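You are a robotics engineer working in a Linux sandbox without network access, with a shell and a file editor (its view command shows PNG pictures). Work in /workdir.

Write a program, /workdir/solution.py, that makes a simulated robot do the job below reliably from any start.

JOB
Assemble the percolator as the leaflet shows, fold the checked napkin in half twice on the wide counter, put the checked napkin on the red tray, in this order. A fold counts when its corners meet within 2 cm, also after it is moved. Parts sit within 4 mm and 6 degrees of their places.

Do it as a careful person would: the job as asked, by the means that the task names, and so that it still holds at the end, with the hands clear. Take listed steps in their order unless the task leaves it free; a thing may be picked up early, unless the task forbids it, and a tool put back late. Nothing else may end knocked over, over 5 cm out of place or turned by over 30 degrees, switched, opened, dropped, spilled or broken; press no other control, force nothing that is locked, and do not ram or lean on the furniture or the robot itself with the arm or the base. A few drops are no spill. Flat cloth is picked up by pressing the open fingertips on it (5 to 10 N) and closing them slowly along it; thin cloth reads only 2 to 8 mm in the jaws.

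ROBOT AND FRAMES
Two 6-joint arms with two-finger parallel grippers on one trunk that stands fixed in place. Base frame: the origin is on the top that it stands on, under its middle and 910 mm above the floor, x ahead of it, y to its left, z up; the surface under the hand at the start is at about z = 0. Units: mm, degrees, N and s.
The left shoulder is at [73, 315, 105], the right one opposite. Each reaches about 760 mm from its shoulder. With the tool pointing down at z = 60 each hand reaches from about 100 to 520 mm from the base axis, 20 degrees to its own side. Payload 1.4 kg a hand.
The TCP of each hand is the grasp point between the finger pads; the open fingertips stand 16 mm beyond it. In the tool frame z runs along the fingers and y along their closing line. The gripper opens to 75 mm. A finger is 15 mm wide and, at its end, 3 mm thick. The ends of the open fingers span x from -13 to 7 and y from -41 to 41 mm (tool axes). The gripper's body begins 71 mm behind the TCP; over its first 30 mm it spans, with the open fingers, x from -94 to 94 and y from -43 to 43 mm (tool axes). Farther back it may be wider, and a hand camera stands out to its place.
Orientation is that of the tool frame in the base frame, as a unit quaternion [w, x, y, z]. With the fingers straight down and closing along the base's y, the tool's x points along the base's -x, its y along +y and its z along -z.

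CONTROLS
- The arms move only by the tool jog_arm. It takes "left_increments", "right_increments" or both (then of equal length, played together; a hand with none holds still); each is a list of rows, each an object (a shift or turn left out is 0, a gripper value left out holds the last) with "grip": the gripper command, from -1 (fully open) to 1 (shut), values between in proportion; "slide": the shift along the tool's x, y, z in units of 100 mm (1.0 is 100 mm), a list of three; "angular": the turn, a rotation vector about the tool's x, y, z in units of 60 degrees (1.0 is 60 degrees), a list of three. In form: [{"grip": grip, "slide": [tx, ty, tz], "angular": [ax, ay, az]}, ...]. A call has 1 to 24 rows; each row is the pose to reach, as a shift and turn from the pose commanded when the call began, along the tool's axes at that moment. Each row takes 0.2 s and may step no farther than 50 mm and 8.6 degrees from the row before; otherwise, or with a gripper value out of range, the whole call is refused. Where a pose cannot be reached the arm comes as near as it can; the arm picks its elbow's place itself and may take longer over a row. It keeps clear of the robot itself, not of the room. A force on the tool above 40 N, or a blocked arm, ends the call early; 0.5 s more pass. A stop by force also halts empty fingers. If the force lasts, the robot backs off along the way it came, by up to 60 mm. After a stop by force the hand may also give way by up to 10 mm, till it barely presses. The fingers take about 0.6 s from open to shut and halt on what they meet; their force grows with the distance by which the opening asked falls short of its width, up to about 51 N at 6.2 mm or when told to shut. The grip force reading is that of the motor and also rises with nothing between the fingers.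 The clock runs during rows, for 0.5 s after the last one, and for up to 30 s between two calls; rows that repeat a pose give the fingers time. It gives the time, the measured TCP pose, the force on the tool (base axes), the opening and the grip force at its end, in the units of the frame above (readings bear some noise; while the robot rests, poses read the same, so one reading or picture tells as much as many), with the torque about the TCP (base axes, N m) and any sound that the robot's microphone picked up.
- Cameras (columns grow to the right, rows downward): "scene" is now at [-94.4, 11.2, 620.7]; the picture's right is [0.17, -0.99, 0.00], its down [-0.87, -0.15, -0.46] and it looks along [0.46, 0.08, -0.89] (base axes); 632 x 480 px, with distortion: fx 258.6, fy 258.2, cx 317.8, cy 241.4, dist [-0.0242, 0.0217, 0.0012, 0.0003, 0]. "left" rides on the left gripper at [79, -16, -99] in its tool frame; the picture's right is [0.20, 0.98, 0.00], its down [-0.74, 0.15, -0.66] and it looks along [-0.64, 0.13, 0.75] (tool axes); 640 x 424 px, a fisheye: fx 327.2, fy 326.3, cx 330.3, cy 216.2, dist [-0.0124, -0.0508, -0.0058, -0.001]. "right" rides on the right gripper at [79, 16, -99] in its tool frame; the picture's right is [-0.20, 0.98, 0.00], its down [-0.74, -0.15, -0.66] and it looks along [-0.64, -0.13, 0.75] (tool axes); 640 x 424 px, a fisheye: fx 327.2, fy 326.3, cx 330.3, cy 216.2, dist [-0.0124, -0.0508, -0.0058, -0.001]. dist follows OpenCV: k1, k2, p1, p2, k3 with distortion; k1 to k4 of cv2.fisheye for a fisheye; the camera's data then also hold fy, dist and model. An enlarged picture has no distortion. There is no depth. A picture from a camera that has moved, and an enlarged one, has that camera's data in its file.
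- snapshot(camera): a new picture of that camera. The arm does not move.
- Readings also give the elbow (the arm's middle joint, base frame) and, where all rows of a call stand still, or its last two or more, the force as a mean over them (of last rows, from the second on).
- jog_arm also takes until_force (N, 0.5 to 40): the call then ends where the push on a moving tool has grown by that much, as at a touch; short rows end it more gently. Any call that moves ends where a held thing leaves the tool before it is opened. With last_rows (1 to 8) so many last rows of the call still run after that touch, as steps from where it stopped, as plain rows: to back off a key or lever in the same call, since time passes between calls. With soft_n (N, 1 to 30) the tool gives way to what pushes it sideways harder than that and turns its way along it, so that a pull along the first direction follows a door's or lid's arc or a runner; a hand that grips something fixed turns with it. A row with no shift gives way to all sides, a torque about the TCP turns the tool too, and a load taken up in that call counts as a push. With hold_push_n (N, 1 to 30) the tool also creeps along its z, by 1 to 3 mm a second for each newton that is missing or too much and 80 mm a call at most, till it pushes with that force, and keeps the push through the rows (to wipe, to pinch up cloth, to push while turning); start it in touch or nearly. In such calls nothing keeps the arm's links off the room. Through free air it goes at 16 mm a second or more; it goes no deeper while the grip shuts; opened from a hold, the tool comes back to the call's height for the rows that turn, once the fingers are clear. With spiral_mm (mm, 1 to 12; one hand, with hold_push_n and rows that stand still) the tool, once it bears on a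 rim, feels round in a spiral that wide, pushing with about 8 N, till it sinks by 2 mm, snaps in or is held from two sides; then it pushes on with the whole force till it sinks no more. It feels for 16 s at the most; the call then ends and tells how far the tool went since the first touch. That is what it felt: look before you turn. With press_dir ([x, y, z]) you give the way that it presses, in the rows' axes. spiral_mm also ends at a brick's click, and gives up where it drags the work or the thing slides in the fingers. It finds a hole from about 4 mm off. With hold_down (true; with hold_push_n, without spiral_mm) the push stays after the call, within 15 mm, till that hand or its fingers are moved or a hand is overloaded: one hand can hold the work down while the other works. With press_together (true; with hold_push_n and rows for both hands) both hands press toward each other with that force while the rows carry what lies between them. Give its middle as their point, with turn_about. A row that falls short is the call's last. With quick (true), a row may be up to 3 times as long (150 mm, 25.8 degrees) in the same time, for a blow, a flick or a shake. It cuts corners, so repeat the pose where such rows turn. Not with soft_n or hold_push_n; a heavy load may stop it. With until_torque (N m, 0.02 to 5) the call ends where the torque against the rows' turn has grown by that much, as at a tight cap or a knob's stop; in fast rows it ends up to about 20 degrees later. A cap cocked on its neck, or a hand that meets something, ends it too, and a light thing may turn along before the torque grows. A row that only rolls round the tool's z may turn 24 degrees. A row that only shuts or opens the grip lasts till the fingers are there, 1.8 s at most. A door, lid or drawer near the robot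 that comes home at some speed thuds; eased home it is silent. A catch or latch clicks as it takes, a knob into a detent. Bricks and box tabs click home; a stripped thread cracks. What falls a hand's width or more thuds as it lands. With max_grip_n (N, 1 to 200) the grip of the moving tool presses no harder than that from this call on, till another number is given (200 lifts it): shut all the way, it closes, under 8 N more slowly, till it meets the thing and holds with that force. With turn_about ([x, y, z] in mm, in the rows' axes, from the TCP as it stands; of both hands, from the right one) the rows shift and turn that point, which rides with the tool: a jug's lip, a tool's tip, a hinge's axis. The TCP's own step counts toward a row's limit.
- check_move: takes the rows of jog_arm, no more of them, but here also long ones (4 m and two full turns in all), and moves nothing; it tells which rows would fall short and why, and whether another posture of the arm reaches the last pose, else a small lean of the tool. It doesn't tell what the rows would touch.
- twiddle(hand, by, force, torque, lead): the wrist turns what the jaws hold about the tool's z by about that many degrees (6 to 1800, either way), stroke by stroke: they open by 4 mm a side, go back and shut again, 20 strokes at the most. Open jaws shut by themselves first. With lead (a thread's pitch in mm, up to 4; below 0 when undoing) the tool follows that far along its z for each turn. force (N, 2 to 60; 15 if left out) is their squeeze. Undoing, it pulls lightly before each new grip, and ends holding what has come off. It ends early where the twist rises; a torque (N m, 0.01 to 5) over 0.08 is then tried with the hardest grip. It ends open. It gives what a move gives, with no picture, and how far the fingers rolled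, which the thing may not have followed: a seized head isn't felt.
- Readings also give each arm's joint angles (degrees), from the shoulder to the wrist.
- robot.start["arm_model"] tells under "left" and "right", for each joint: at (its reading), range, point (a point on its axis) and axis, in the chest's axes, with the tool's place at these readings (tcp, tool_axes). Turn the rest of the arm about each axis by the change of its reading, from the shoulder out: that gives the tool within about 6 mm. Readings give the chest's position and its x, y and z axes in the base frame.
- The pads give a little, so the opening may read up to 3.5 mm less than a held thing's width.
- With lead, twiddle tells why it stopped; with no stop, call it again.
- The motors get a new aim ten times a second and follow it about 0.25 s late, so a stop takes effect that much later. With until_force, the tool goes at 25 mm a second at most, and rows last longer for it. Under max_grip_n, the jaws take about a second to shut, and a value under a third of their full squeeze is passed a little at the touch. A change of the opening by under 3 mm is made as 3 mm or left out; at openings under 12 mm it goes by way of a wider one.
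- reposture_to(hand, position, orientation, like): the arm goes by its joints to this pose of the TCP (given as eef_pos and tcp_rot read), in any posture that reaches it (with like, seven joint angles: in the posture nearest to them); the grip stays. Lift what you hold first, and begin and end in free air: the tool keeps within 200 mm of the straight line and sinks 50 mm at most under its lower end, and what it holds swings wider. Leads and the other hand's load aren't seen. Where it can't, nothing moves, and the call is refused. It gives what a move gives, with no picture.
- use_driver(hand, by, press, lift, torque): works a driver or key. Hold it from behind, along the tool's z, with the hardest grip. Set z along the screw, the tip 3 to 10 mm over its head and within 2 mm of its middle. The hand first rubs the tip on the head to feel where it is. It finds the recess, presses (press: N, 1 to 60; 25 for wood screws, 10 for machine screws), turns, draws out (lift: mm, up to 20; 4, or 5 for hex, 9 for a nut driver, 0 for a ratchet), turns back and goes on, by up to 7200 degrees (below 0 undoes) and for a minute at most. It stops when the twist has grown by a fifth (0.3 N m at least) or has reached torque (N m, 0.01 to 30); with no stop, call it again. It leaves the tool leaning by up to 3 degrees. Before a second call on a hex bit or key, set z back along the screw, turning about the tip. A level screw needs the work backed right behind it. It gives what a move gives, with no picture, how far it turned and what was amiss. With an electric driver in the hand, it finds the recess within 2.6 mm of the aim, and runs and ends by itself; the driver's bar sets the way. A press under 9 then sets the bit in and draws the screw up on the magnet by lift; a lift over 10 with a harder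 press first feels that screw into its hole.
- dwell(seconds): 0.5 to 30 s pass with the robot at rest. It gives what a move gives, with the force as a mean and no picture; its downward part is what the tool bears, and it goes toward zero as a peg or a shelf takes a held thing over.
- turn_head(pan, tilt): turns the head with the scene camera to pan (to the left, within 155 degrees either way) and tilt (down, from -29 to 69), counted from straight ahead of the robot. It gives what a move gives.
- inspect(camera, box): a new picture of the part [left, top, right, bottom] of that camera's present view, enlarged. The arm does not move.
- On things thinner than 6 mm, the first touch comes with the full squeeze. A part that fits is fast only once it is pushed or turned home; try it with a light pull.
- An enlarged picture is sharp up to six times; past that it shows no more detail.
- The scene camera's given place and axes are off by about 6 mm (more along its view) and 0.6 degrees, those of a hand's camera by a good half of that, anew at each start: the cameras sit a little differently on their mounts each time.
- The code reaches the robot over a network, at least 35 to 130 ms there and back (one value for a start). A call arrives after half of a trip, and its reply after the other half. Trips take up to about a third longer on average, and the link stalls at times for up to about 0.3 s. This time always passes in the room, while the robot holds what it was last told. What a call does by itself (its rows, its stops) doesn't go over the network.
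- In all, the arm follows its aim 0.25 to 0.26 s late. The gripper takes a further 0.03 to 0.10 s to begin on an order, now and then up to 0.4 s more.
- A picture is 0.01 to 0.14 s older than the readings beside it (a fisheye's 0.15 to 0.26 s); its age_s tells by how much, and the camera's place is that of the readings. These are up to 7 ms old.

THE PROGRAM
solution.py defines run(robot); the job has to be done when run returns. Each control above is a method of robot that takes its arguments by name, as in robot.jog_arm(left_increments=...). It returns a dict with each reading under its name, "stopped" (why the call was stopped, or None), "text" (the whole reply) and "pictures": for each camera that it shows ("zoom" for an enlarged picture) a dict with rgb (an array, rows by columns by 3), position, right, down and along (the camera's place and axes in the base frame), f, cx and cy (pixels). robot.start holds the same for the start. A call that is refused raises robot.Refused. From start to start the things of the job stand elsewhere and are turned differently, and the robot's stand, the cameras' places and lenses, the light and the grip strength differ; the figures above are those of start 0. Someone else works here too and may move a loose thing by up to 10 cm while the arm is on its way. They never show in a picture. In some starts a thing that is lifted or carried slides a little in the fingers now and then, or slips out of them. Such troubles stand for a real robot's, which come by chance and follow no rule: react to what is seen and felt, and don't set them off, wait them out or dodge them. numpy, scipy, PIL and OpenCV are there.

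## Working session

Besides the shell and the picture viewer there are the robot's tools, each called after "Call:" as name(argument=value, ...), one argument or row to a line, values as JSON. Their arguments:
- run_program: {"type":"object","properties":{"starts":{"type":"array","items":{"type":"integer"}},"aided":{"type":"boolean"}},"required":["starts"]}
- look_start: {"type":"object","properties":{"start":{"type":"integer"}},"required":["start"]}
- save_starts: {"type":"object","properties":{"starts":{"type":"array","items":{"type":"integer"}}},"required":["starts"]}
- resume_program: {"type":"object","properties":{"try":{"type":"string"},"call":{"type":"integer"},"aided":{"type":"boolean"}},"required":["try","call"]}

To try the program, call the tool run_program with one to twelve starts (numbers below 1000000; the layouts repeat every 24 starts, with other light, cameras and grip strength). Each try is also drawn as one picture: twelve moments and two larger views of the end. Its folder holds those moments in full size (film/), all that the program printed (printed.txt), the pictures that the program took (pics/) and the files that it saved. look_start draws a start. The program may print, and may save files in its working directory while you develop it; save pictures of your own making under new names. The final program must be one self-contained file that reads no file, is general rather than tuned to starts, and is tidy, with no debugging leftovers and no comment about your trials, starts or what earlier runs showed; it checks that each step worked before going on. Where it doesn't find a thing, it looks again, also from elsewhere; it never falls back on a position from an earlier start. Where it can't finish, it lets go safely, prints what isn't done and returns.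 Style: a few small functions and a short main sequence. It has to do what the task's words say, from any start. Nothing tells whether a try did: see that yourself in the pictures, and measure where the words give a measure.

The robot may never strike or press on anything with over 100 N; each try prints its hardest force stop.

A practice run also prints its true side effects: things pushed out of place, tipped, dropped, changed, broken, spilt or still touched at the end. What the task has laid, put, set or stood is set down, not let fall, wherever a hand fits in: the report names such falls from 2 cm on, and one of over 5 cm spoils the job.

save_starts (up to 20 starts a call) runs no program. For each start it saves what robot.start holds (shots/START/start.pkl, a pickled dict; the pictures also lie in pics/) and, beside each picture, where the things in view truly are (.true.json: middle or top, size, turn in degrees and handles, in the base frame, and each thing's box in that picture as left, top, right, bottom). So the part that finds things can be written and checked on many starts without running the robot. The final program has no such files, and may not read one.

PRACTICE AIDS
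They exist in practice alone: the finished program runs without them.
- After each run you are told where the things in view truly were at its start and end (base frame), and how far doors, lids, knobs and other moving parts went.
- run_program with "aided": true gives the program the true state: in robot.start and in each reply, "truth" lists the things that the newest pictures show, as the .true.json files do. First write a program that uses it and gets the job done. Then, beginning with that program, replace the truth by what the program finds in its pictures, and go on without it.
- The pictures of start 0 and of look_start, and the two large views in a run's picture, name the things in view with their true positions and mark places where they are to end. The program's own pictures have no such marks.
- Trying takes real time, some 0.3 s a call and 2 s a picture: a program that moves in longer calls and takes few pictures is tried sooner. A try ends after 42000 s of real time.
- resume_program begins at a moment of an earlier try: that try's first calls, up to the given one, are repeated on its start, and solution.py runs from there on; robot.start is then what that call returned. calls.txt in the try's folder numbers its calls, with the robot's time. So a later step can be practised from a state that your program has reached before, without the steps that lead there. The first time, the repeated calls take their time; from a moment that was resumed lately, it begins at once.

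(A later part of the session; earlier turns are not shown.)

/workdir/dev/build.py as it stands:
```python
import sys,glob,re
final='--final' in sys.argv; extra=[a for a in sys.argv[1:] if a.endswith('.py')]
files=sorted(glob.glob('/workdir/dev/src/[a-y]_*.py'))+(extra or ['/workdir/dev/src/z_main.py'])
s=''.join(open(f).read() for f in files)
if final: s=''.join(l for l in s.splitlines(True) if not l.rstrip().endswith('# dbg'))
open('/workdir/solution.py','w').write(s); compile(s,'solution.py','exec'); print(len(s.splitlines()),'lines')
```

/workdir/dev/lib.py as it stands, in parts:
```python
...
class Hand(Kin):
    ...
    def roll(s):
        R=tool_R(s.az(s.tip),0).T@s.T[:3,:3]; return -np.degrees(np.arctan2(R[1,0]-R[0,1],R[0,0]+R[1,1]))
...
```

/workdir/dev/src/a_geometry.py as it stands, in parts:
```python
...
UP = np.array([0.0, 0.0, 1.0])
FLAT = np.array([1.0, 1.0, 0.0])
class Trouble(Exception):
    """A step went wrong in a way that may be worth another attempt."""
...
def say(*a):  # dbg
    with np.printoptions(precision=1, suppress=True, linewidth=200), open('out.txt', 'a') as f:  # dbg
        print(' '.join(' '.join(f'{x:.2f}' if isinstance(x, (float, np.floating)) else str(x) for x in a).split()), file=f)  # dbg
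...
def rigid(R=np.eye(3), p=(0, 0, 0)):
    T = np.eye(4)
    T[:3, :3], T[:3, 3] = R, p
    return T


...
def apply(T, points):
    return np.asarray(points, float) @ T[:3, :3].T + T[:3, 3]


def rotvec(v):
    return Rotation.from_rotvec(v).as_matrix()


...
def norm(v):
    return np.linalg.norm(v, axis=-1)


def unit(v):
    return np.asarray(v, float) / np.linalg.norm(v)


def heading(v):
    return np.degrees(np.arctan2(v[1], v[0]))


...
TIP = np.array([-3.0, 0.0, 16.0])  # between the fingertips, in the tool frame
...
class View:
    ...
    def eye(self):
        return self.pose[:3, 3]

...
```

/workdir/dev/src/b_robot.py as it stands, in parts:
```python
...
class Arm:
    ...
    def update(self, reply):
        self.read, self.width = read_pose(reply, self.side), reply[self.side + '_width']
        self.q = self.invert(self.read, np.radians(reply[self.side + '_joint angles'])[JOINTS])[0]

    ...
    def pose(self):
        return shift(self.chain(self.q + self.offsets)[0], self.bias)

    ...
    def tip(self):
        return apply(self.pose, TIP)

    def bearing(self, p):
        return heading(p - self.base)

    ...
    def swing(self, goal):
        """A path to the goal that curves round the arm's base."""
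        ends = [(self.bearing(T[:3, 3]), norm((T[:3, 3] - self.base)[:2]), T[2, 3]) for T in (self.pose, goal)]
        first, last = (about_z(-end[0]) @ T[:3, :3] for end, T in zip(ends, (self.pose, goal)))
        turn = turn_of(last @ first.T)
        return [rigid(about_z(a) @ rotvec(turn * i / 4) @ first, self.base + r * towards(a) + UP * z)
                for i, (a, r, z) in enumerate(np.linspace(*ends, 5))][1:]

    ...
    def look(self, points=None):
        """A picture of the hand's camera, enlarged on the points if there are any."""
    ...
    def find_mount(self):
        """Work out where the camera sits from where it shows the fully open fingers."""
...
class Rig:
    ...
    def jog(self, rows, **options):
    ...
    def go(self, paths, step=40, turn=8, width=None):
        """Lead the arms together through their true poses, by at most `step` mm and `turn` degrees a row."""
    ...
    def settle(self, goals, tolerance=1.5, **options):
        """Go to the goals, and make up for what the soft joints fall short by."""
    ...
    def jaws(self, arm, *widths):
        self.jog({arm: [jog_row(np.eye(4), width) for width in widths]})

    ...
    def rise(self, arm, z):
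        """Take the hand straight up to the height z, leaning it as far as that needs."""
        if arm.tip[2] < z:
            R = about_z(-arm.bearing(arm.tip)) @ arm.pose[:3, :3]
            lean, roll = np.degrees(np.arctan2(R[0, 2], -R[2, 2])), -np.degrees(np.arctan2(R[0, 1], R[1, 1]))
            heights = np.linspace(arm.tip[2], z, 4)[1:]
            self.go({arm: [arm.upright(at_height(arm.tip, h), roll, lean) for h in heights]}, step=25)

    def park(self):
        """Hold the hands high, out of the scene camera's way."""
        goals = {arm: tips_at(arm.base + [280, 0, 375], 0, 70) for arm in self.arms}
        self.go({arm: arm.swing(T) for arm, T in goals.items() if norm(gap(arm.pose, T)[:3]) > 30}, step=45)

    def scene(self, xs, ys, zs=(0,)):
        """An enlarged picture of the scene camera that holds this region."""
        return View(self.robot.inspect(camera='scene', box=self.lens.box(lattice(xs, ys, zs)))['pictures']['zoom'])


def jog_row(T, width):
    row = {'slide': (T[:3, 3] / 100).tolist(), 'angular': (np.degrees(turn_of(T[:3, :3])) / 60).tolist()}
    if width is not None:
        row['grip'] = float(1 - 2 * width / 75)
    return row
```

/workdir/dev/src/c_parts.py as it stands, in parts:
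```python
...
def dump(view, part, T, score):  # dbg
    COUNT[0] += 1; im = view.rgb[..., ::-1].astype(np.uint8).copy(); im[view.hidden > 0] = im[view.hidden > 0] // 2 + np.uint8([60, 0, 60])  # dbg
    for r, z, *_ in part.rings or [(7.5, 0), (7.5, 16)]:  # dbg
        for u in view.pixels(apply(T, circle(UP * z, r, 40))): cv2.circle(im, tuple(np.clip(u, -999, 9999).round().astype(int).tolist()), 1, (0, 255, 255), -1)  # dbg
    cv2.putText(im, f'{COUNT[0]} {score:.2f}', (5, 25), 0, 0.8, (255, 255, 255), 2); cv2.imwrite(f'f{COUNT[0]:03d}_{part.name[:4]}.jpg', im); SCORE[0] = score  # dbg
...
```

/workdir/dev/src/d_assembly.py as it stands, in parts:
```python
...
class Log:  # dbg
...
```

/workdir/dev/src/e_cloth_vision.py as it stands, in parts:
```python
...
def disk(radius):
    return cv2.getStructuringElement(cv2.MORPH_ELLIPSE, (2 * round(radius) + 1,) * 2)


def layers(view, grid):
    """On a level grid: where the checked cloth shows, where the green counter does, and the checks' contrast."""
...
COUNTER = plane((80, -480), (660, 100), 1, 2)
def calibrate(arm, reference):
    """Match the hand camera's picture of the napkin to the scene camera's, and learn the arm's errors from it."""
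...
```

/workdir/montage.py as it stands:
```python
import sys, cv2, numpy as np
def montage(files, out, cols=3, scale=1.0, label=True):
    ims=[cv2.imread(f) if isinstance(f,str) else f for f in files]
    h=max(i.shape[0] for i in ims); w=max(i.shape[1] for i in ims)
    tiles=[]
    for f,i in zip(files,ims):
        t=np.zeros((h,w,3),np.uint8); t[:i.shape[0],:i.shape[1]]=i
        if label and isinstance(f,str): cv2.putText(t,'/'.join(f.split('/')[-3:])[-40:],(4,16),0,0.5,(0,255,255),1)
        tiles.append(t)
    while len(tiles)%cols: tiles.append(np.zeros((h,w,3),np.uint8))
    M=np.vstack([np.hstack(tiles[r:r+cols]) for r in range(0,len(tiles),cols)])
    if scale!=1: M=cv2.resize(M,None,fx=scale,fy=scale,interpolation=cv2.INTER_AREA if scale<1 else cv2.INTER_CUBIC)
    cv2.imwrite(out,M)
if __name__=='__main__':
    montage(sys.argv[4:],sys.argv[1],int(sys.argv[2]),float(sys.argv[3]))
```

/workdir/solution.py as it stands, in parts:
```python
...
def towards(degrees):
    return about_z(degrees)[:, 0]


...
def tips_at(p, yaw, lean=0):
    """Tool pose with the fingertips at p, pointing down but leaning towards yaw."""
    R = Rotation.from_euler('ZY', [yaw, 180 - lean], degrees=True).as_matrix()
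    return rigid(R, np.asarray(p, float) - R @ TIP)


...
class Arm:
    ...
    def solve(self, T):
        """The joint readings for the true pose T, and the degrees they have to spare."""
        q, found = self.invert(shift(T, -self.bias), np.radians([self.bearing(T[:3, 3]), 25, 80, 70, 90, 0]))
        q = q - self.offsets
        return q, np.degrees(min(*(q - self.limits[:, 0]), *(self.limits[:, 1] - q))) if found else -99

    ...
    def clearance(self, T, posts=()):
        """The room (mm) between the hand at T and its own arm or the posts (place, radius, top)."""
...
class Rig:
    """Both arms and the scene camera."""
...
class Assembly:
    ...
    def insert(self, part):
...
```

Call:
run_program(
  starts=[18,10,7,21],
  aided=true,
)

```text
start 18: the program ran to its end; ended at 201 s after 163 calls; force stops 0; side effects: none; picture: runs/024_start18/film.png
truly, at the start (base frame, mm): percolator middle [439.0, 66.0, 58.0], turned 9.0 degrees; pump stem middle [260.0, 223.0, 56.0], turned -161.0 degrees; coil spring middle [303.0, 296.0, 12.0], turned -161.0 degrees; coffee strainer middle [381.0, 257.0, 22.0], turned -161.0 degrees; spreader disc middle [339.0, 382.0, 10.0], turned -161.0 degrees; percolator lid middle [224.0, 335.0, 24.0], turned -161.0 degrees; checked napkin middle [376.0, -256.0, 0.0], its own corners [[175.0, -107.0, 1.0], [229.0, -446.0, 1.0], [568.0, -398.0, 1.0], [513.0, -60.0, 1.0]], 100% lying open; wide counter top [400.0, 20.0, 0.0], turned -90.0 degrees; red tray top [297.0, 299.0, 4.0], turned -161.0 degrees; red tray middle [297.0, 299.0, 6.0], turned -161.0 degrees; microwave door middle [481.0, -543.0, 144.0], turned to 0.0 degrees (shut 0.0, open 100.0); microwave time dial middle [236.0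, -518.0, 149.0], turned to 0.0 degrees (shut 0.0, open 330.0); microwave stop button middle [258.0, -527.0, 47.0], slid to -0.0 (shut 0.0, open 2.0); percolator leaflet middle [680.0, 210.0, 133.0], turned -99.0 degrees; microwave start button middle [214.0, -527.0, 47.0], slid to -0.0 (shut 0.0, open 2.0); splint basket middle [630.0, 630.0, 43.0], turned -180.0 degrees
truly, at the end (base frame, mm): percolator middle [439.0, 62.0, 58.0], turned 11.0 degrees; percolator lid middle [448.0, 64.0, 129.0], turned 106.0 degrees; checked napkin middle [376.0, -256.0, 0.0], its own corners [[175.0, -107.0, 1.0], [229.0, -446.0, 1.0], [568.0, -398.0, 1.0], [513.0, -60.0, 1.0]], 100% lying open; wide counter top [400.0, 20.0, 0.0], turned -90.0 degrees; red tray top [298.0, 299.0, 4.0], turned -161.0 degrees; percolator leaflet middle [680.0, 210.0, 133.0], turned -99.0 degrees; red tray middle [298.0, 299.0, 6.0], turned -161.0 degrees; microwave time dial middle [236.0, -518.0, 149.0], turned to 0.0 degrees (shut 0.0, open 330.0); microwave door middle [481.0, -543.0, 144.0], turned to 0.0 degrees (shut 0.0, open 100.0); microwave stop button middle [258.0, -527.0, 47.0], slid to -0.0 (shut 0.0, open 2.0); microwave start button middle [214.0, -527.0, 47.0], slid to -0.0 (shut 0.0, open 2.0); glass dish middle [425.0, -728.0, 296.0], turned 180.0 degrees
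truly, parts that move: microwave door turns from 0 (shut) to 100 (open) degrees: 0 at the start, 0 to 0 on the way, 0 at the end; microwave time dial turns from 0 (shut) to 330 (open) degrees: 0 at the start, 0 to 0 on the way, 0 at the end; microwave stop button slides from 0 (shut) to 2 (open) mm: -0 at the start, -0 to -0 on the way, -0 at the end; microwave start button slides from 0 (shut) to 2 (open) mm: -0 at the start, -0 to -0 on the way, -0 at the end; microwave turntable turns from 0 (shut) to 90 (open) degrees: 0 at the start, 0 to 0 on the way, 0 at the end

start 10: the program ran to its end; ended at 194 s after 155 calls; force stops 0; side effects: none; picture: runs/024_start10/film.png
truly, at the start (base frame, mm): percolator middle [355.0, 202.0, 58.0], turned 6.0 degrees; pump stem middle [195.0, 376.0, 56.0], turned 176.0 degrees; coil spring middle [263.0, 428.0, 12.0], turned 176.0 degrees; coffee strainer middle [320.0, 362.0, 22.0], turned 176.0 degrees; spreader disc middle [329.0, 494.0, 10.0], turned 176.0 degrees; percolator lid middle [205.0, 494.0, 24.0], turned 176.0 degrees; checked napkin middle [373.0, -142.0, 0.0], its own corners [[209.0, 47.0, 1.0], [188.0, -295.0, 1.0], [529.0, -323.0, 1.0], [550.0, 19.0, 1.0]], 100% lying open; wide counter top [400.0, 120.0, 0.0], turned -90.0 degrees; red tray top [259.0, 432.0, 4.0], turned 176.0 degrees; microwave door middle [481.0, -443.0, 144.0], turned to 0.0 degrees (shut 0.0, open 100.0); microwave stop button middle [258.0, -427.0, 47.0], slid to -0.0 (shut 0.0, open 2.0); red tray middle [259.0, 432.0, 6.0], turned 176.0 degrees; microwave start button middle [214.0, -427.0, 47.0], slid to -0.0 (shut 0.0, open 2.0); orange t-shirt middle [195.0, 844.0, 2.0], its own corners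 (two of the hem, then the upper outer ends) [[362.0, 1075.0, 2.0], [29.0, 1075.0, 2.0], [-57.0, 729.0, 3.0], [447.0, 729.0, 3.0]], the middle of its top edge [195.0, 641.0, 2.0], 100% lying open; microwave turntable middle [472.0, -614.0, 49.0], turned to 0.0 degrees (shut 0.0, open 90.0); toaster cancel button middle [-10.0, -445.0, 38.0], slid to -0.0 (shut 0.0, open 2.0)
truly, at the end (base frame, mm): percolator middle [354.0, 201.0, 58.0], turned 5.0 degrees; percolator lid middle [363.0, 202.0, 129.0], turned 104.0 degrees; checked napkin middle [373.0, -142.0, 0.0], its own corners [[209.0, 47.0, 1.0], [188.0, -295.0, 1.0], [529.0, -323.0, 1.0], [550.0, 19.0, 1.0]], 100% lying open; wide counter top [400.0, 120.0, 0.0], turned -90.0 degrees; red tray top [259.0, 432.0, 4.0], turned 176.0 degrees; microwave time dial middle [236.0, -418.0, 149.0], turned to 0.0 degrees (shut 0.0, open 330.0); percolator leaflet middle [606.0, 335.0, 133.0], turned -104.0 degrees; red tray middle [259.0, 432.0, 6.0], turned 176.0 degrees; microwave door middle [481.0, -443.0, 144.0], turned to 0.0 degrees (shut 0.0, open 100.0); glass dish middle [425.0, -628.0, 296.0], turned 180.0 degrees; microwave stop button middle [258.0, -427.0, 47.0], slid to -0.0 (shut 0.0, open 2.0); microwave start button middle [214.0, -427.0, 47.0], slid to -0.0 (shut 0.0, open 2.0)
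truly, parts that move: microwave door turns from 0 (shut) to 100 (open) degrees: 0 at the start, 0 to 0 on the way, 0 at the end; microwave stop button slides from 0 (shut) to 2 (open) mm: -0 at the start, -0 to -0 on the way, -0 at the end; microwave start button slides from 0 (shut) to 2 (open) mm: -0 at the start, -0 to -0 on the way, -0 at the end; microwave turntable turns from 0 (shut) to 90 (open) degrees: 0 at the start, 0 to 0 on the way, 0 at the end; toaster cancel button slides from 0 (shut) to 2 (open) mm: -0 at the start, -0 to -0 on the way, -0 at the end; microwave time dial turns from 0 (shut) to 330 (open) degrees: 0 at the start, 0 to 0 on the way, 0 at the end

start 7: the program ran to its end; ended at 191 s after 166 calls; force stops 0; side effects: none; picture: runs/024_start7/film.png
truly, at the start (base frame, mm): percolator middle [326.0, 106.0, 58.0], turned -173.0 degrees; pump stem middle [414.0, 278.0, 56.0], turned -81.0 degrees; coil spring middle [348.0, 333.0, 12.0], turned -81.0 degrees; coffee strainer middle [400.0, 404.0, 22.0], turned -81.0 degrees; spreader disc middle [270.0, 384.0, 10.0], turned -81.0 degrees; percolator lid middle [297.0, 262.0, 24.0], turned -81.0 degrees; checked napkin middle [375.0, -177.0, 0.0], its own corners [[173.0, -30.0, 1.0], [229.0, -368.0, 1.0], [568.0, -318.0, 1.0], [511.0, 20.0, 1.0]], 100% lying open; wide counter top [400.0, 70.0, 0.0], turned -90.0 degrees; red tray top [345.0, 328.0, 4.0], turned -81.0 degrees; red tray middle [345.0, 328.0, 6.0], turned -81.0 degrees; microwave door middle [481.0, -493.0, 144.0], turned to 0.0 degrees (shut 0.0, open 100.0); microwave time dial middle [236.0, -468.0, 149.0], turned to 0.0 degrees (shut 0.0, open 330.0); microwave stop button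 middle [258.0, -477.0, 47.0], slid to -0.0 (shut 0.0, open 2.0); percolator leaflet middle [659.0, 262.0, 133.0], turned -88.0 degrees; microwave start button middle [214.0, -477.0, 47.0], slid to -0.0 (shut 0.0, open 2.0); microwave turntable middle [472.0, -663.0, 49.0], turned to 0.0 degrees (shut 0.0, open 90.0)
truly, at the end (base frame, mm): percolator middle [326.0, 107.0, 58.0], turned -174.0 degrees; percolator lid middle [316.0, 106.0, 129.0], turned -108.0 degrees; checked napkin middle [375.0, -177.0, 0.0], its own corners [[173.0, -30.0, 1.0], [229.0, -368.0, 1.0], [568.0, -318.0, 1.0], [511.0, 20.0, 1.0]], 100% lying open; wide counter top [400.0, 70.0, 0.0], turned -90.0 degrees; red tray top [345.0, 328.0, 4.0], turned -81.0 degrees; red tray middle [345.0, 328.0, 6.0], turned -81.0 degrees; microwave time dial middle [236.0, -468.0, 149.0], turned to 0.0 degrees (shut 0.0, open 330.0); microwave door middle [481.0, -493.0, 144.0], turned to 0.0 degrees (shut 0.0, open 100.0); percolator leaflet middle [659.0, 262.0, 133.0], turned -88.0 degrees; microwave stop button middle [258.0, -477.0, 47.0], slid to -0.0 (shut 0.0, open 2.0); microwave start button middle [214.0, -477.0, 47.0], slid to -0.0 (shut 0.0, open 2.0); glass dish middle [425.0, -678.0, 296.0], turned 180.0 degrees
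truly, parts that move: microwave door turns from 0 (shut) to 100 (open) degrees: 0 at the start, 0 to 0 on the way, 0 at the end; microwave time dial turns from 0 (shut) to 330 (open) degrees: 0 at the start, 0 to 0 on the way, 0 at the end; microwave stop button slides from 0 (shut) to 2 (open) mm: -0 at the start, -0 to -0 on the way, -0 at the end; microwave start button slides from 0 (shut) to 2 (open) mm: -0 at the start, -0 to -0 on the way, -0 at the end; microwave turntable turns from 0 (shut) to 90 (open) degrees: 0 at the start, 0 to 0 on the way, 0 at the end

start 21: the program ran to its end; ended at 192 s after 158 calls; force stops 0; side effects: none; picture: runs/024_start21/film.png
truly, at the start (base frame, mm): percolator middle [325.0, 61.0, 58.0], turned -16.0 degrees; pump stem middle [387.0, 220.0, 56.0], turned -103.0 degrees; coil spring middle [347.0, 295.0, 12.0], turned -103.0 degrees; coffee strainer middle [421.0, 341.0, 22.0], turned -103.0 degrees; spreader disc middle [293.0, 371.0, 10.0], turned -103.0 degrees; percolator lid middle [273.0, 248.0, 24.0], turned -103.0 degrees; checked napkin middle [341.0, -267.0, 0.0], its own corners [[171.0, -83.0, 1.0], [161.0, -426.0, 1.0], [502.0, -443.0, 1.0], [512.0, -100.0, 1.0]], 100% lying open; wide counter top [400.0, -30.0, 0.0], turned -90.0 degrees; red tray top [342.0, 292.0, 4.0], turned -103.0 degrees; red tray middle [342.0, 292.0, 6.0], turned -103.0 degrees; microwave door middle [481.0, -593.0, 144.0], turned to 0.0 degrees (shut 0.0, open 100.0); microwave time dial middle [236.0, -568.0, 149.0], turned to 0.0 degrees (shut 0.0, open 330.0); microwave stop button middle [258.0, -577.0, 47.0], slid to -0.0 (shut 0.0, open 2.0); microwave start button middle [214.0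, -577.0, 47.0], slid to -0.0 (shut 0.0, open 2.0); percolator leaflet middle [683.0, 84.0, 133.0], turned -89.0 degrees; splint basket middle [630.0, 580.0, 43.0], turned -180.0 degrees
truly, at the end (base frame, mm): percolator middle [325.0, 61.0, 58.0], turned -16.0 degrees; pump stem middle [333.0, 58.0, 56.0], turned -134.0 degrees; percolator lid middle [334.0, 58.0, 129.0], turned -129.0 degrees; checked napkin middle [341.0, -267.0, 0.0], its own corners [[171.0, -83.0, 1.0], [161.0, -426.0, 1.0], [502.0, -443.0, 1.0], [512.0, -100.0, 1.0]], 100% lying open; wide counter top [400.0, -30.0, 0.0], turned -90.0 degrees; red tray top [344.0, 287.0, 4.0], turned -103.0 degrees; red tray middle [344.0, 287.0, 6.0], turned -103.0 degrees; microwave time dial middle [236.0, -568.0, 149.0], turned to 0.0 degrees (shut 0.0, open 330.0); percolator leaflet middle [683.0, 84.0, 133.0], turned -89.0 degrees; microwave door middle [481.0, -593.0, 144.0], turned to 0.0 degrees (shut 0.0, open 100.0); microwave stop button middle [258.0, -577.0, 47.0], slid to -0.0 (shut 0.0, open 2.0); microwave start button middle [214.0, -577.0, 47.0], slid to -0.0 (shut 0.0, open 2.0)
truly, parts that move: microwave door turns from 0 (shut) to 100 (open) degrees: 0 at the start, 0 to 0 on the way, 0 at the end; microwave time dial turns from 0 (shut) to 330 (open) degrees: 0 at the start, 0 to 0 on the way, 0 at the end; microwave stop button slides from 0 (shut) to 2 (open) mm: -0 at the start, -0 to -0 on the way, -0 at the end; microwave start button slides from 0 (shut) to 2 (open) mm: -0 at the start, -0 to -0 on the way, -0 at the end
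```

```bash
cd /workdir; for s in 18 10 7 21; do echo == $s; grep -E "entry|after|SLID|seen|thread|lid [0-9]|touch|sight spring|NOTE|TROUBLE|DONE|FAIL" runs/024_start$s/out.txt | cut -c1-90 | tr '\n' '|' ; echo; done
```

```text
== 18
entry (0, 0) [ 0.3 -1. 105.4]|after [-0.4 -0.5 4. 0. ]|sight spring [-17. -9.5 0. ] 1.00|sight spring [ 0.5 -2. 0. ] 1.04|touch left -4.97|sight spring [1.9 1.1 0. ] 0.52|entry (0, 0) [-0.3 -0.9 99.2]|threaded [ 0.8 0. -81.3] 0.66|after [ 0.6 0.5 48. 0. ]|entry (0, 0) [ 1.4 -0.6 96. ]|after [-0.4 0.5 64. 0. ]|seen [-0.2 1.2 63.5] 0.68|entry (0, 0) [ -0.5 -0.5 100.2]|after [ -0.4 -0.5 100. 0. ]|seen [ -0.4 0.4 100.4] 0.74|entry (0, 0) [ -1.6 -2. 114.8]|lid 12 [ 0.9 -3.3 112.3] False|NOTE None ['heard: snap']|lid 20 [ 4.6 -5.3 106.5] True|after [ -0.3 0.2 109. 0. ]|seen [ -0.2 -4.1 108.8] 0.59|DONE 163 201.10|
== 10
entry (0, 0) [ 1. -1. 105.3]|after [ 1.6 -1. 4. 0. ]|sight spring [-20.5 -14. 0. ] 1.07|sight spring [ 0. -0.5 0. ] 1.03|touch left -0.84|sight spring [ 0.4 -0.9 0. ] 0.47|entry (0, 0) [ 2.6 -1.9 101.4]|threaded [ -2.4 0.8 -85.3] 0.83|after [ 1.5 -2.8 48. 0. ]|entry (0, 0) [ 2.1 -1.4 99.1]|after [ 2.5 -2.8 64. 0. ]|seen [ 1.5 -2. 64. ] 0.67|entry (0, 0) [ 2.1 -1.5 100. ]|after [ 2.5 -0.8 100. 0. ]|seen [ 2.7 -0.1 100.2] 0.68|entry (0, 0) [ 1.2 -0.5 109.8]|lid 12 [ 2.1 -0.3 108. ] False|NOTE None ['heard: snap']|lid 20 [ 2.3 -0.5 106. ] True|after [ -0.5 0.2 109. 0. ]|seen [ 0. -0.2 107.9] 0.57|DONE 155 194.10|
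== 7
entry (0, 0) [ 0.3 0.1 103.6]|after [ 1.4 -0.8 4. 0. ]|sight spring [-18.5 13. 0. ] 0.95|sight spring [-2. -1.5 0. ] 0.92|touch left -3.16|sight spring [2.1 1.3 0. ] 0.47|entry (0, 0) [ 2.2 0.5 98.4]|threaded [ -1.1 -1.2 -85.7] 0.66|after [ 1.4 1. 48. 0. ]|entry (0, 0) [ 1. -1.7 96.5]|after [ 1.4 -2. 64. 0. ]|seen [ 2.4 -2. 63.1] 0.67|entry (0, 0) [ 0.7 -1.2 101. ]|after [ 0.4 -1. 100. 0. ]|seen [ 3.2 -1.8 98.8] 0.66|entry (0, 0) [ 1.6 1.1 109.9]|lid 12 [ 1.9 -0.1 109.1] False|NOTE None ['heard: snap']|lid 20 [ 2.3 -0.4 107.9] True|NOTE None ["left hand out of reach, approached as far as the arm can: row 1 (row 1: the ar|after [ -0.6 -0. 109. 0. ]|seen [ -0.5 1.1 109. ] 0.43|DONE 166 190.90|
== 21
entry (0, 0) [ 0.1 -1.1 106.3]|after [ 0.9 -0.4 4. 0. ]|sight spring [-4. 11. 0.] 0.86|sight spring [0.5 0. 0. ] 0.89|touch left -2.66|sight spring [0.2 0.5 0. ] 0.57|entry (0, 0) [-0.5 -3.9 95.3]|threaded [ -2.4 3. -86. ] 0.64|after [-2.1 0.6 48. 0. ]|entry (0, 0) [-1.9 -0.3 96. ]|after [-1.1 -1.4 64. 0. ]|seen [-0.8 -1.2 63.7] 0.68|entry (0, 0) [-1. -0.3 99.3]|after [ -1.1 0.6 100. 0. ]|seen [ 0.5 -0.9 98.7] 0.71|entry (0, 0) [ -0.5 -0.6 111.5]|lid 12 [ -0.3 -1.7 111. ] False|NOTE None ['heard: snap']|lid 20 [ 0.3 -2.5 109.3] True|after [ -0.1 -0.4 109. 0. ]|seen [ -0.6 -0.8 109.7] 0.67|DONE 158 191.50|
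```

```bash
cd /workdir; ls runs | grep -E "^01[3-8]"; d=$(ls -d runs/014_* | head -1); cat $d/solution.py | tail -32; cat $d/out.txt | cut -c1-170; ls $d/pics/*.png | wc -l; ls $d/pics/*zoom*.png
```

```text
013_start4
014_start28
014_start4
015_start4
016_start4
017_start4
018_start4
from base import Log
from lib import *
def run(robot):
    robot=Log(robot); G=Rig(robot); L,R=G.L,G.R; C=nap(robot.start); c=C.mean(0); V=variant()
    box=np.array([[120,40,0],[120,-440,0],[580,-440,0],[580,40,0]])
    def shot(tag):
        v=G.scene(box); C=nap(v.r); say(tag,None if C is None else C.astype(int).tolist(),L.width,R.width); return v,C
    G.raise_([L],80); G.park()
    P=grid(C.min(0)-50,C.max(0)+50); ref=layers(shot('start')[0],P)
    u=unit(C[3]-C[0]+C[2]-C[1]); v=np.array([-u[1],u[0],0]); a=deg(u)
    inset=(45,80)[V%2]; w=60
    side={L:1,R:-1}; p={h:c+v*side[h]*(171-inset) for h in side}; yaw={h:a-90*side[h] for h in side}
    G.go({L:L.reach([300,60,300],-40,30)},step=40)
    G.go({h:h.reach(p[h]+[0,0,120],yaw[h]) for h in side},step=40,grip=w)
    for h in side: h.calibrate(P,ref)
    G.go({h:tips(p[h]+[0,0,35],yaw[h]) for h in side})
    for h in side: h.calibrate(P,ref); say(np.degrees(h.off),h.bias)
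    G.settle({h:tips(p[h]+[0,0,8],yaw[h]) for h in side})
    pinch(G,[L,R],w); shot('pinched')
    def carry(arms,way,**kw): G.go({h:[h.reach(p[h]*[1,1,0]+d,yaw[h]) for d in way] for h in arms},**kw)
    up=np.array([0,0,1.])
    carry(side,[up*z for z in (50,100,140,175)],step=15); shot('up'); L.look()
    carry(side,[u*x+up*z for x,z in ((60,175),(50,135),(10,125),(-60,65),(-130,12))],step=15); shot('down')
    G.jaws(side,[20,35,50]); G.raise_(side,70); G.go({L:L.reach([300,60,300],-40,30)},step=40); G.park()
    z,C=shot('fold1'); ref=layers(z,P)
    m=C.mean(0)-u*85; p={R:m}; yaw={R:a}; w=75
    G.go({R:R.reach(m+[0,0,40],a)},step=40,grip=w); R.calibrate(P,ref)
    G.settle({R:tips(m+[0,0,10],a)}); pinch(G,[R],w); R.look()
    carry([R],[up*z for z in (50,100,140,175)],step=15); shot('up')
    carry([R],[v*-x+up*z for x,z in ((60,175),(50,135),(10,125),(-60,65),(-130,12))],step=15); shot('down')
    G.jaws([R],[20,35,50]); G.raise_([R],70); G.park(); shot('fold2')
    robot.save()
start [[186, -38, 1], [214, -380, 1], [555, -359, 1], [527, -17, 1]] 75.0 75.0
cal left [-25.9   6.2  -1.8  -2.6   3.3   5.8] 0.99 24428
cal right [-15.6   9.3  -3.3   2.   -6.1   3.1] 0.99 21841
cal left [-2.   0.5 -1.9 -0.1  0.  -0.3] 0.97 13531
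[ 0.3 -2.8  4.1 -1.2 -2.   7.1] [-6.2  7.3 -4.7]
cal right [-1.   0.1 -2.4  0.1 -0.2  0.4] 0.97 17667
[ 2.1 -7.   7.7 -6.9 -1.1 -1.1] [-3.9  0.2 -3.1]
pinch [0.0, 0.0] [339.6 -72.    4.8] [ 375.  -288.7    1.6] moved [ 2.4 -1.7 -0.1] [-2.5 -2.9 -0.8]
pinched [[224, -34, 1], [241, -377, 1], [577, -364, 1], [556, -21, 1]] 0.0 0.0
up [[230, -33, 1], [240, -376, 1], [580, -368, 1], [564, -26, 1]] 0.0 0.0
STOP None ['right hand out of reach, approached as far as the arm can: row 18 (row 18: the arm would meet the other arm; s']
down [[230, -33, 1], [240, -376, 1], [580, -368, 1], [564, -26, 1]] 0.0 0.0
fold1 [[230, -33, 1], [240, -376, 1], [580, -368, 1], [564, -26, 1]] 49.9 49.9
cal right [ 6.2 -5.5  1.8 -0.5 -1.5 -0.2] 0.99 19599
pinch [2.0] [ 317.4 -205.6    6.1] moved [-0.5  1.  -0.1]
up [[263, -228, 17], [291, -218, 5], [426, -337, 1], [392, -76, 1]] 49.9 2.0
down [[214, -186, 1], [240, -209, 1], [376, -316, 1], [369, -100, 1]] 49.9 2.0
fold2 [[211, -188, 1], [232, -213, 1], [379, -320, 1], [369, -100, 1]] 49.9 49.9
18
runs/014_start28/pics/003_zoom.png
runs/014_start28/pics/019_zoom.png
runs/014_start28/pics/022_zoom.png
runs/014_start28/pics/026_zoom.png
runs/014_start28/pics/032_zoom.png
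runs/014_start28/pics/044_zoom.png
runs/014_start28/pics/048_zoom.png
runs/014_start28/pics/053_zoom.png
```

```bash
cd /workdir; d=runs/014_start4; cat $d/out.txt | cut -c1-150 | tail -12; python3 montage.py pics/m.png 4 0.5 $(ls $d/pics/*.png | grep -E "zoom|left|right" | tail -n +7 | tail -12)
```

```text
cal right [-0.3  0.8 -1.8  0.  -0.2  0.4] 0.91 17882
[ 2.1 -5.1  5.2 -6.9 -0.3 -1. ] [-2.6  0.8 -2.8]
pinch [1.8, 1.9] [356.3 -63.4   9.2] [ 377.9 -323.7    1.4] moved [-2.7 -0.9 -1.2] [-2.9 -2.2 -0.3]
pinched [[212, -39, 1], [243, -381, 1], [540, -359, 1], [503, -17, 1]] 1.8 1.9
up [[322, -65, 1], [372, -379, 29], [419, -391, 3], [415, -48, 1]] 1.8 1.8
down [[362, -29, 1], [379, -372, 1], [418, -373, 1], [390, -32, 1]] 1.8 1.8
fold1 [[363, -29, 1], [379, -372, 1], [418, -373, 1], [391, -32, 1]] 49.8 49.8
cal right [ 9.3  5.4  1.   0.1 -0.2  0. ] 0.97 13373
pinch [2.2] [ 302.3 -206.9    1.1] moved [-0.8 -0.  -0.2]
up [[359, -220, 5], [347, -210, 10], [343, -243, 17], [362, -220, 10]] 49.8 2.2
down [[359, -242, 2], [334, -240, 1], [362, -237, 15], [355, -221, 2]] 49.8 2.2
fold2 [[360, -242, 1], [334, -240, 1], [358, -238, 18], [355, -221, 1]] 49.8 50.2
```

View /workdir/pics/m.png

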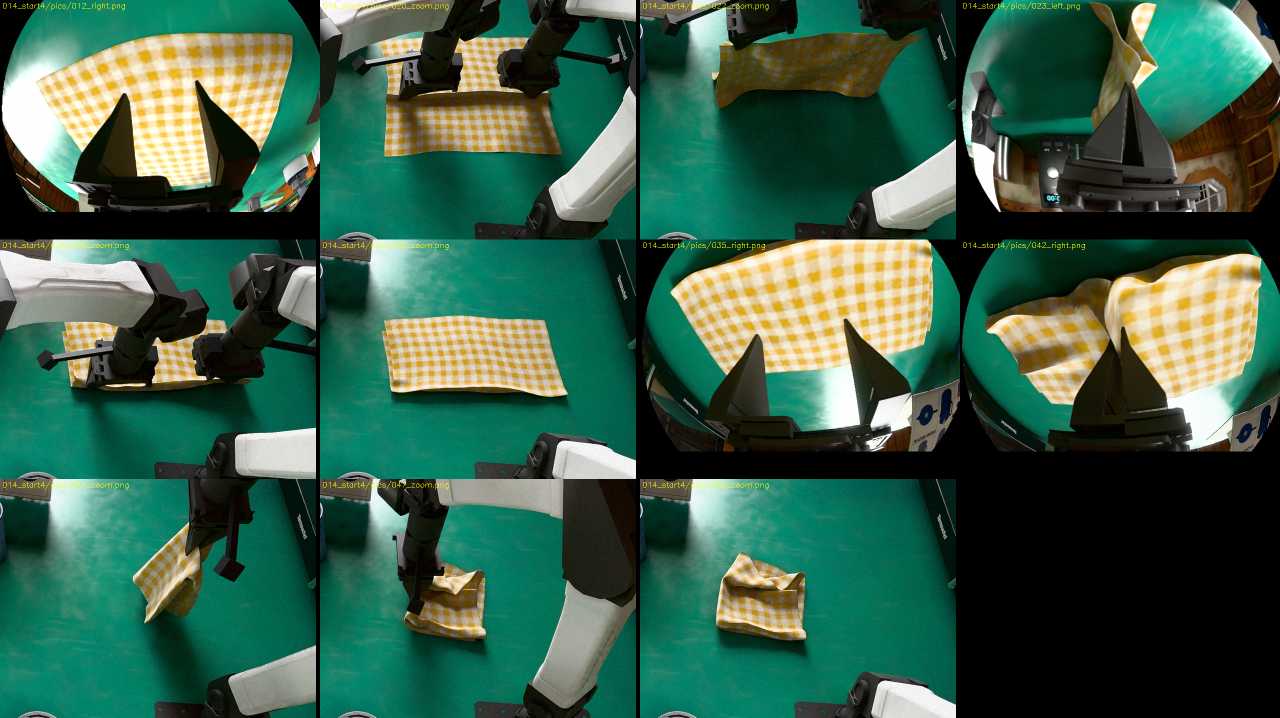

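```bash
cd /workdir; cat > dev/layouts.py <<'EOF'
import json,pickle,numpy as np,glob
def load(s):
    T={}
    for f in glob.glob(f'/workdir/shots/{s}/pics/000_*.true.json'):
        d=json.load(open(f)); d=d if isinstance(d,list) else d.get('things',d)
        for t in d: T.setdefault(t['name'],{}).update(t)
    return T
def layout(s):
    T=load(s); C=np.array(T['checked napkin']['own_corners'],float); p=T['percolator']; a=np.radians(p['yaw'])
    pot=np.array([p['centre'][0]+9.5*np.cos(a),p['centre'][1]+9.5*np.sin(a),0]); u=C[3]-C[0]+C[2]-C[1]
    door=T['microwave door']['centre'][1] if 'microwave door' in T else np.nan
    return dict(C=C,c=C.mean(0)*[1,1,0],yaw=np.degrees(np.arctan2(u[1],u[0])),pot=pot,handle=(p['yaw']+360)%360-180,door=door,tray=T['red tray'].get('top',T['red tray'].get('centre')),tyaw=T['red tray']['yaw']%90)
if __name__=='__main__':
    for s in range(24):
        l=layout(s); ml=(l['C'][0]+l['C'][3])/2
        print(s,l['c'][:2].round(),round(l['yaw']),'pot',l['pot'][:2].round(),round(l['handle']),'door',l['door'],'tray',l['tray'][:2],round(l['tyaw']),'pot-midleft',(l['pot']-ml)[:2].round())
EOF
python3 dev/layouts.py
```

```text
0 [ 417. -202.] 2 pot [356. 109.] -4 door -493.0 tray [307.0, 360.0] 32 pot-midleft [-53. 140.]
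1 [ 385. -226.] 9 pot [280.  50.] 178 door -543.0 tray [324.0, 306.0] 3 pot-midleft [-76. 106.]
2 [ 408. -265.] -2 pot [422.  62.] -23 door -543.0 tray [316.0, 294.0] 89 pot-midleft [ 11. 155.]
3 [ 387. -165.] 20 pot [435. 113.] 49 door -493.0 tray [339.0, 412.0] 2 pot-midleft [110. 117.]
4 [ 370. -198.] 4 pot [401. 135.] 25 door -543.0 tray [344.0, 381.0] 2 pot-midleft [ 45. 162.]
5 [ 348. -196.] 14 pot [377.  96.] 12 door -493.0 tray [333.0, 397.0] 86 pot-midleft [ 75. 127.]
6 [ 396. -142.] 1 pot [405. 118.] -146 door -493.0 tray [347.0, 410.0] 11 pot-midleft [14. 89.]
7 [ 370. -174.] 8 pot [317. 105.] 7 door -493.0 tray [345.0, 328.0] 9 pot-midleft [-25. 110.]
8 [ 325. -191.] 11 pot [324.  39.] -5 door -543.0 tray [309.0, 294.0] 83 pot-midleft [35. 62.]
9 [ 385. -175.] 6 pot [403. 114.] -6 door -493.0 tray [301.0, 355.0] 14 pot-midleft [ 40. 118.]
10 [ 369. -138.] -5 pot [364. 203.] -174 door -443.0 tray [259.0, 432.0] 86 pot-midleft [-15. 170.]
11 [ 366. -176.] 8 pot [413.  78.] -175 door -493.0 tray [330.0, 393.0] 67 pot-midleft [75. 84.]
12 [ 354. -244.] 1 pot [430.  47.] 69 door -593.0 tray [302.0, 297.0] 83 pot-midleft [ 82. 119.]
13 [ 422. -167.] -6 pot [329.  91.] -9 door -493.0 tray [324.0, 351.0] 12 pot-midleft [-107.   87.]
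14 [ 417. -297.] -5 pot [437.  21.] -86 door -593.0 tray [454.0, 257.0] 14 pot-midleft [  9. 147.]
15 [ 402. -182.] -12 pot [422.  76.] -2 door -493.0 tray [292.0, 380.0] 14 pot-midleft [-13.  90.]
16 [ 318. -230.] 0 pot [410.  34.] 7 door -593.0 tray [346.0, 261.0] 8 pot-midleft [96. 92.]
17 [ 410. -177.] 10 pot [345. 129.] 9 door -493.0 tray [347.0, 333.0] 89 pot-midleft [-32. 138.]
18 [ 371. -253.] 8 pot [448.  67.] -171 door -543.0 tray [297.0, 299.0] 19 pot-midleft [104. 151.]
19 [ 337. -127.] 1 pot [379. 105.] -14 door -493.0 tray [357.0, 337.0] 8 pot-midleft [47. 61.]
20 [ 358. -200.] -10 pot [380. 114.] 175 door -493.0 tray [388.0, 350.0] 85 pot-midleft [ -4. 145.]
21 [ 336. -263.] -3 pot [334.  58.] 164 door -593.0 tray [342.0, 292.0] 77 pot-midleft [ -7. 150.]
22 [ 351. -158.] 2 pot [393. 100.] 22 door -493.0 tray [322.0, 367.0] 35 pot-midleft [51. 87.]
23 [ 396. -142.] 1 pot [341.  80.] -1 door -493.0 tray [320.0, 348.0] 80 pot-midleft [-50.  51.]
```

```bash
cd /workdir; cat > dev/off.py <<'EOF'
import sys,pickle,types,importlib.util; sys.path.insert(0,'/workdir/dev')
import numpy as np
from layouts import layout
spec=importlib.util.spec_from_file_location('S','/workdir/solution.py'); S=importlib.util.module_from_spec(spec); spec.loader.exec_module(S)
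def rig(s): return S.Rig(types.SimpleNamespace(start=pickle.load(open(f'/workdir/shots/{s}/start.pkl','rb'))))
EOF
cat > /tmp/f1.py <<'EOF'
import sys; sys.path.insert(0,'/workdir/dev')
from off import *
G=rig(0); L,R=G.left,G.right
print('least lean, left yaw -90; rows x, cols y -20..-220')
for yaw in (-90,-70,-110):
  print('yaw',yaw)
  for x in (240,280,320,360,400,440):
    print(x,[next((l for l in range(0,42,2) if L.solve(S.tips_at((x,y,0),yaw,l))[1]>4),'-') for y in range(-20,-241,-30)])
for s in range(24):
    l=layout(s); v=S.towards(l['yaw']+90); posts=[(l['pot'],45,122),(l['pot'],13,148)]+[(l['pot']+S.towards(l['handle'])*r,8,115) for r in (60,75,90)]
    best=(-999,)
    for inset in (40,55,70):
        p=l['c']+v*(171-inset)
        for lean in range(0,39,2):
            T=S.tips_at(p,l['yaw']-90,lean); best=max(best,(round(L.clearance(T,posts)),-inset,lean))
    print(s,best,end='; ')
EOF
python3 /tmp/f1.py
```

```text
least lean, left yaw -90; rows x, cols y -20..-220
yaw -90
240 [0, 0, 0, 0, 2, 8, 14, 20]
280 [0, 0, 0, 0, 6, 12, 18, 24]
320 [0, 0, 0, 4, 10, 16, 22, 28]
360 [0, 0, 4, 10, 16, 22, 28, 34]
400 [0, 4, 10, 16, 22, 28, 34, 40]
440 [6, 12, 18, 24, 30, 36, '-', '-']
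yaw -70
240 [0, 0, 0, 0, 2, 8, 14, 20]
280 [0, 0, 0, 0, 6, 12, 18, 24]
320 [0, 0, 0, 4, 10, 16, 20, 26]
360 [0, 0, 4, 10, 14, 20, 26, 30]
400 [0, 4, 10, 14, 20, 24, 30, 36]
440 [6, 12, 16, 20, 26, 30, 36, '-']
yaw -110
240 [0, 0, 0, 0, 0, 8, 16, '-']
280 [0, 0, 0, 0, 4, 12, 20, 28]
320 [0, 0, 0, 2, 10, 18, 26, 34]
360 [0, 0, 2, 10, 18, 26, 34, '-']
400 [0, 2, 10, 18, 28, 36, '-', '-']
440 [4, 14, 24, 32, '-', '-', '-', '-']
0 (32, -70, 16); 1 (21, -70, 14); 2 (12, -70, 30); 3 (74, -70, 2); 4 (62, -70, 8); 5 (56, -70, 2); 6 (1, -70, 0); 7 (19, -70, 2); 8 (-15, -70, 0); 9 (28, -70, 4); 10 (82, -70, 0); 11 (22, -70, 2); 12 (35, -70, 14); 13 (5, -40, 38); 14 (-30, -40, 34); 15 (-24, -70, 16); 16 (34, -70, 8); 17 (35, -70, 8); 18 (53, -70, 16); 19 (-10, -70, 0); 20 (36, -70, 10); 21 (25, -70, 18); 22 (13, -70, 0); 23 (-10, -70, 0); 
```

```bash
cd /workdir; cat >> dev/src/e_cloth_vision.py <<'EOF'
def silhouette(seen):
    """The points on the rim of the largest piece of cloth."""
    mask = cv2.morphologyEx(seen.cloth.astype(np.uint8), cv2.MORPH_OPEN, disk(1))
    rims = cv2.findContours(mask, cv2.RETR_EXTERNAL, cv2.CHAIN_APPROX_NONE)[0]
    rim = max(rims, key=cv2.contourArea, default=[])
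    if len(rim) < 150:
        raise Trouble('the napkin is not in sight')
    return COUNTER[rim[:, 0, 1], rim[:, 0, 0]] * FLAT


def corners_of(rim):
    """The near left, near right, far right and far left corner of a roughly oblong rim."""
    box = np.c_[cv2.boxPoints(cv2.minAreaRect(rim[:, :2].astype(np.float32))), np.zeros(4)]
    yaw, corners = (heading(box[1] - box[0]) + 45) % 90 - 45, []
    for angle in (135, 225, 315, 45):
        reach = rim @ towards(yaw + angle)
        corners.append(rim[reach > reach.max() - 2].mean(0) + 2 * towards(yaw + angle))
    return np.array(corners)


EOF
cat > dev/m_lib.py <<'EOF'
def nap(rig):
    t = [t for t in rig.robot.truth if t['name'] == 'checked napkin']
    return (np.array(t[0]['own_corners']), {k: v for k, v in t[0].items() if k not in ('name', 'own_corners', 'box')}) if t else (None, None)
def variant(): return int(os.getcwd().split('start')[-1].split('_')[0]) // 24
def shot(rig, tag, full=False):
    v = rig.scene((110, 600), (-460, 60)); C, t = nap(rig)
    cv2.imwrite(f's{rig.robot.n:03d}_{tag}.jpg', v.rgb[..., ::-1].astype(np.uint8))
    say(tag, None if C is None else C.astype(int).tolist(), '' if C is None else norm(C - np.roll(C, -1, 0)).round(), rig.left.width, rig.right.width, t if full else ''); return v
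def hand(arm, tag):
    cv2.imwrite(f's{arm.rig.robot.n:03d}_{tag}.jpg', arm.look().rgb[..., ::-1].astype(np.uint8))
def keep(rig, name): pickle.dump([(a.offsets, a.bias, a.mount, a.cov, a.camera, a.lens, a.zero, a.points, a.axes, a.tool, a.limits, a.base) for a in rig.arms] + [rig.lens, rig.robot.start['arm_model'], rig.robot.start['chest position']], open(f'/workdir/dev/{name}.pkl', 'wb')) if 0 else pickle.dump(([(a.offsets, a.bias, a.mount, a.cov) for a in rig.arms], dict(rig.robot.start)), open(f'/workdir/dev/{name}.pkl', 'wb'))
def resume(robot, name):
    cal, start = pickle.load(open(f'/workdir/dev/{name}.pkl', 'rb')); log = Log(robot); now = log.start; log.start = start; rig = Rig(log)
    for a, c in zip(rig.arms, cal): a.offsets, a.bias, a.mount, a.cov = c; a.update(now)
    return rig
def pinch(rig, poses, w, force=7, step=4):
    arms = list(poses); down = unit(sum(-a.pose[2, :3] for a in arms)).tolist()
    rig.jog({a: [jog_row(np.eye(4), w)] * 6 for a in arms}, hold_push_n=force, press_dir=down); t0 = [a.tip for a in arms]
    say('pressed', *[np.r_[a.tip - apply(poses[a], TIP) * FLAT, np.degrees(a.pose[2, 1])] for a in arms])
    rig.jog({a: [jog_row(np.eye(4), x) for x in [*np.arange(w - step, 12, -step), 0, 0, 0]] for a in arms}, hold_push_n=force, press_dir=down)
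    say('pinch', [a.width for a in arms], 'moved', *[a.tip - t for a, t in zip(arms, t0)])
def reach(arm, p, yaw, lean=0):
    axis = towards(arm.bearing(p) + 90)
    for extra in range(0, 80, 2):
        R = rotvec(-axis * np.radians(extra)) @ tips_at(p, yaw, lean)[:3, :3]; T = rigid(R, p - R @ TIP)
        if arm.solve(T)[1] > 3: return T
    say('unreachable', arm.side, p, yaw); return tips_at(p, yaw, lean)
EOF
cat > dev/m_f1.py <<'EOF'
def run(robot):
    rig = Rig(Log(robot)); L, R = rig.arms
    rig.rise(L, L.tip[2] + 80); rig.park()
    ref = layers(shot(rig, 'start'), COUNTER); C = corners_of(silhouette(ref)); say('seen-true', C - nap(rig)[0])
    u = unit(C[3] - C[0] + C[2] - C[1]); a = heading(u); mid = {L: (C[0] + C[3]) / 2, R: (C[1] + C[2]) / 2}; v = unit(mid[L] - mid[R])
    inset = 60; w = 60; p = {L: mid[L] - v * inset, R: mid[R] + v * inset}; yaw = {L: a - 90, R: a + 90}
    lean = {h: next(l for l in range(0, 40, 2) if h.solve(tips_at(p[h], yaw[h], l))[1] > 5) for h in p}; say(lean.values())
    rig.go({L: L.swing(reach(L, p[L] + UP * 240, yaw[L] + 30, 0)), R: R.swing(reach(R, p[R] + UP * 240, yaw[R] - 50, 0))})
    rig.go({h: reach(h, p[h] + UP * 120, yaw[h], lean[h]) for h in p})
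    for h in p: h.find_mount(); calibrate(h, ref)
    rig.go({h: tips_at(p[h] + UP * 35, yaw[h], lean[h]) for h in p}, width=w, step=25)
    for h in p: calibrate(h, ref)
    poses = {h: tips_at(p[h] + UP * 8, yaw[h], lean[h]) for h in p}; rig.settle(poses, step=25); keep(rig, 'cal4')
    pinch(rig, poses, w); shot(rig, 'pinched')
    def carry(way): rig.go({h: [reach(h, p[h] + d, yaw[h], lean[h]) for d in way] for h in p}, step=15)
    carry([UP * z for z in (50, 100, 150, 200)]); say(L.tip - p[L], R.tip - p[R]); shot(rig, 'up'); hand(R, 'up')
    carry([u * x + UP * z for x, z in ((40, 200), (40, 165), (10, 135), (-50, 70), (-115, 12))]); shot(rig, 'down')
    for h in p: rig.jaws(h, 20, 35, 50)
    for h in p: rig.rise(h, 200)
    rig.park(); shot(rig, 'fold1', True); say(rig.robot.n)
EOF
python3 dev/build.py dev/m_lib.py dev/m_f1.py
cat > see.sh <<'EOF'
#!/bin/bash
# see.sh COLS SCALE [run glob] : montage of s*.jpg of the newest run(s) + out.txt
n=$(ls runs | tail -1 | cut -c1-3); g=${3:-$n}
for d in runs/${g}*; do echo "== $d"; cut -c1-${W:-170} $d/out.txt | grep -v -E "${V:-^$}"; done
python3 montage.py pics/m.png $1 $2 $(ls runs/${g}*/s[0-9]*.jpg | grep -E "${P:-.}")
EOF
chmod +x see.sh
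```

```text
947 lines
```

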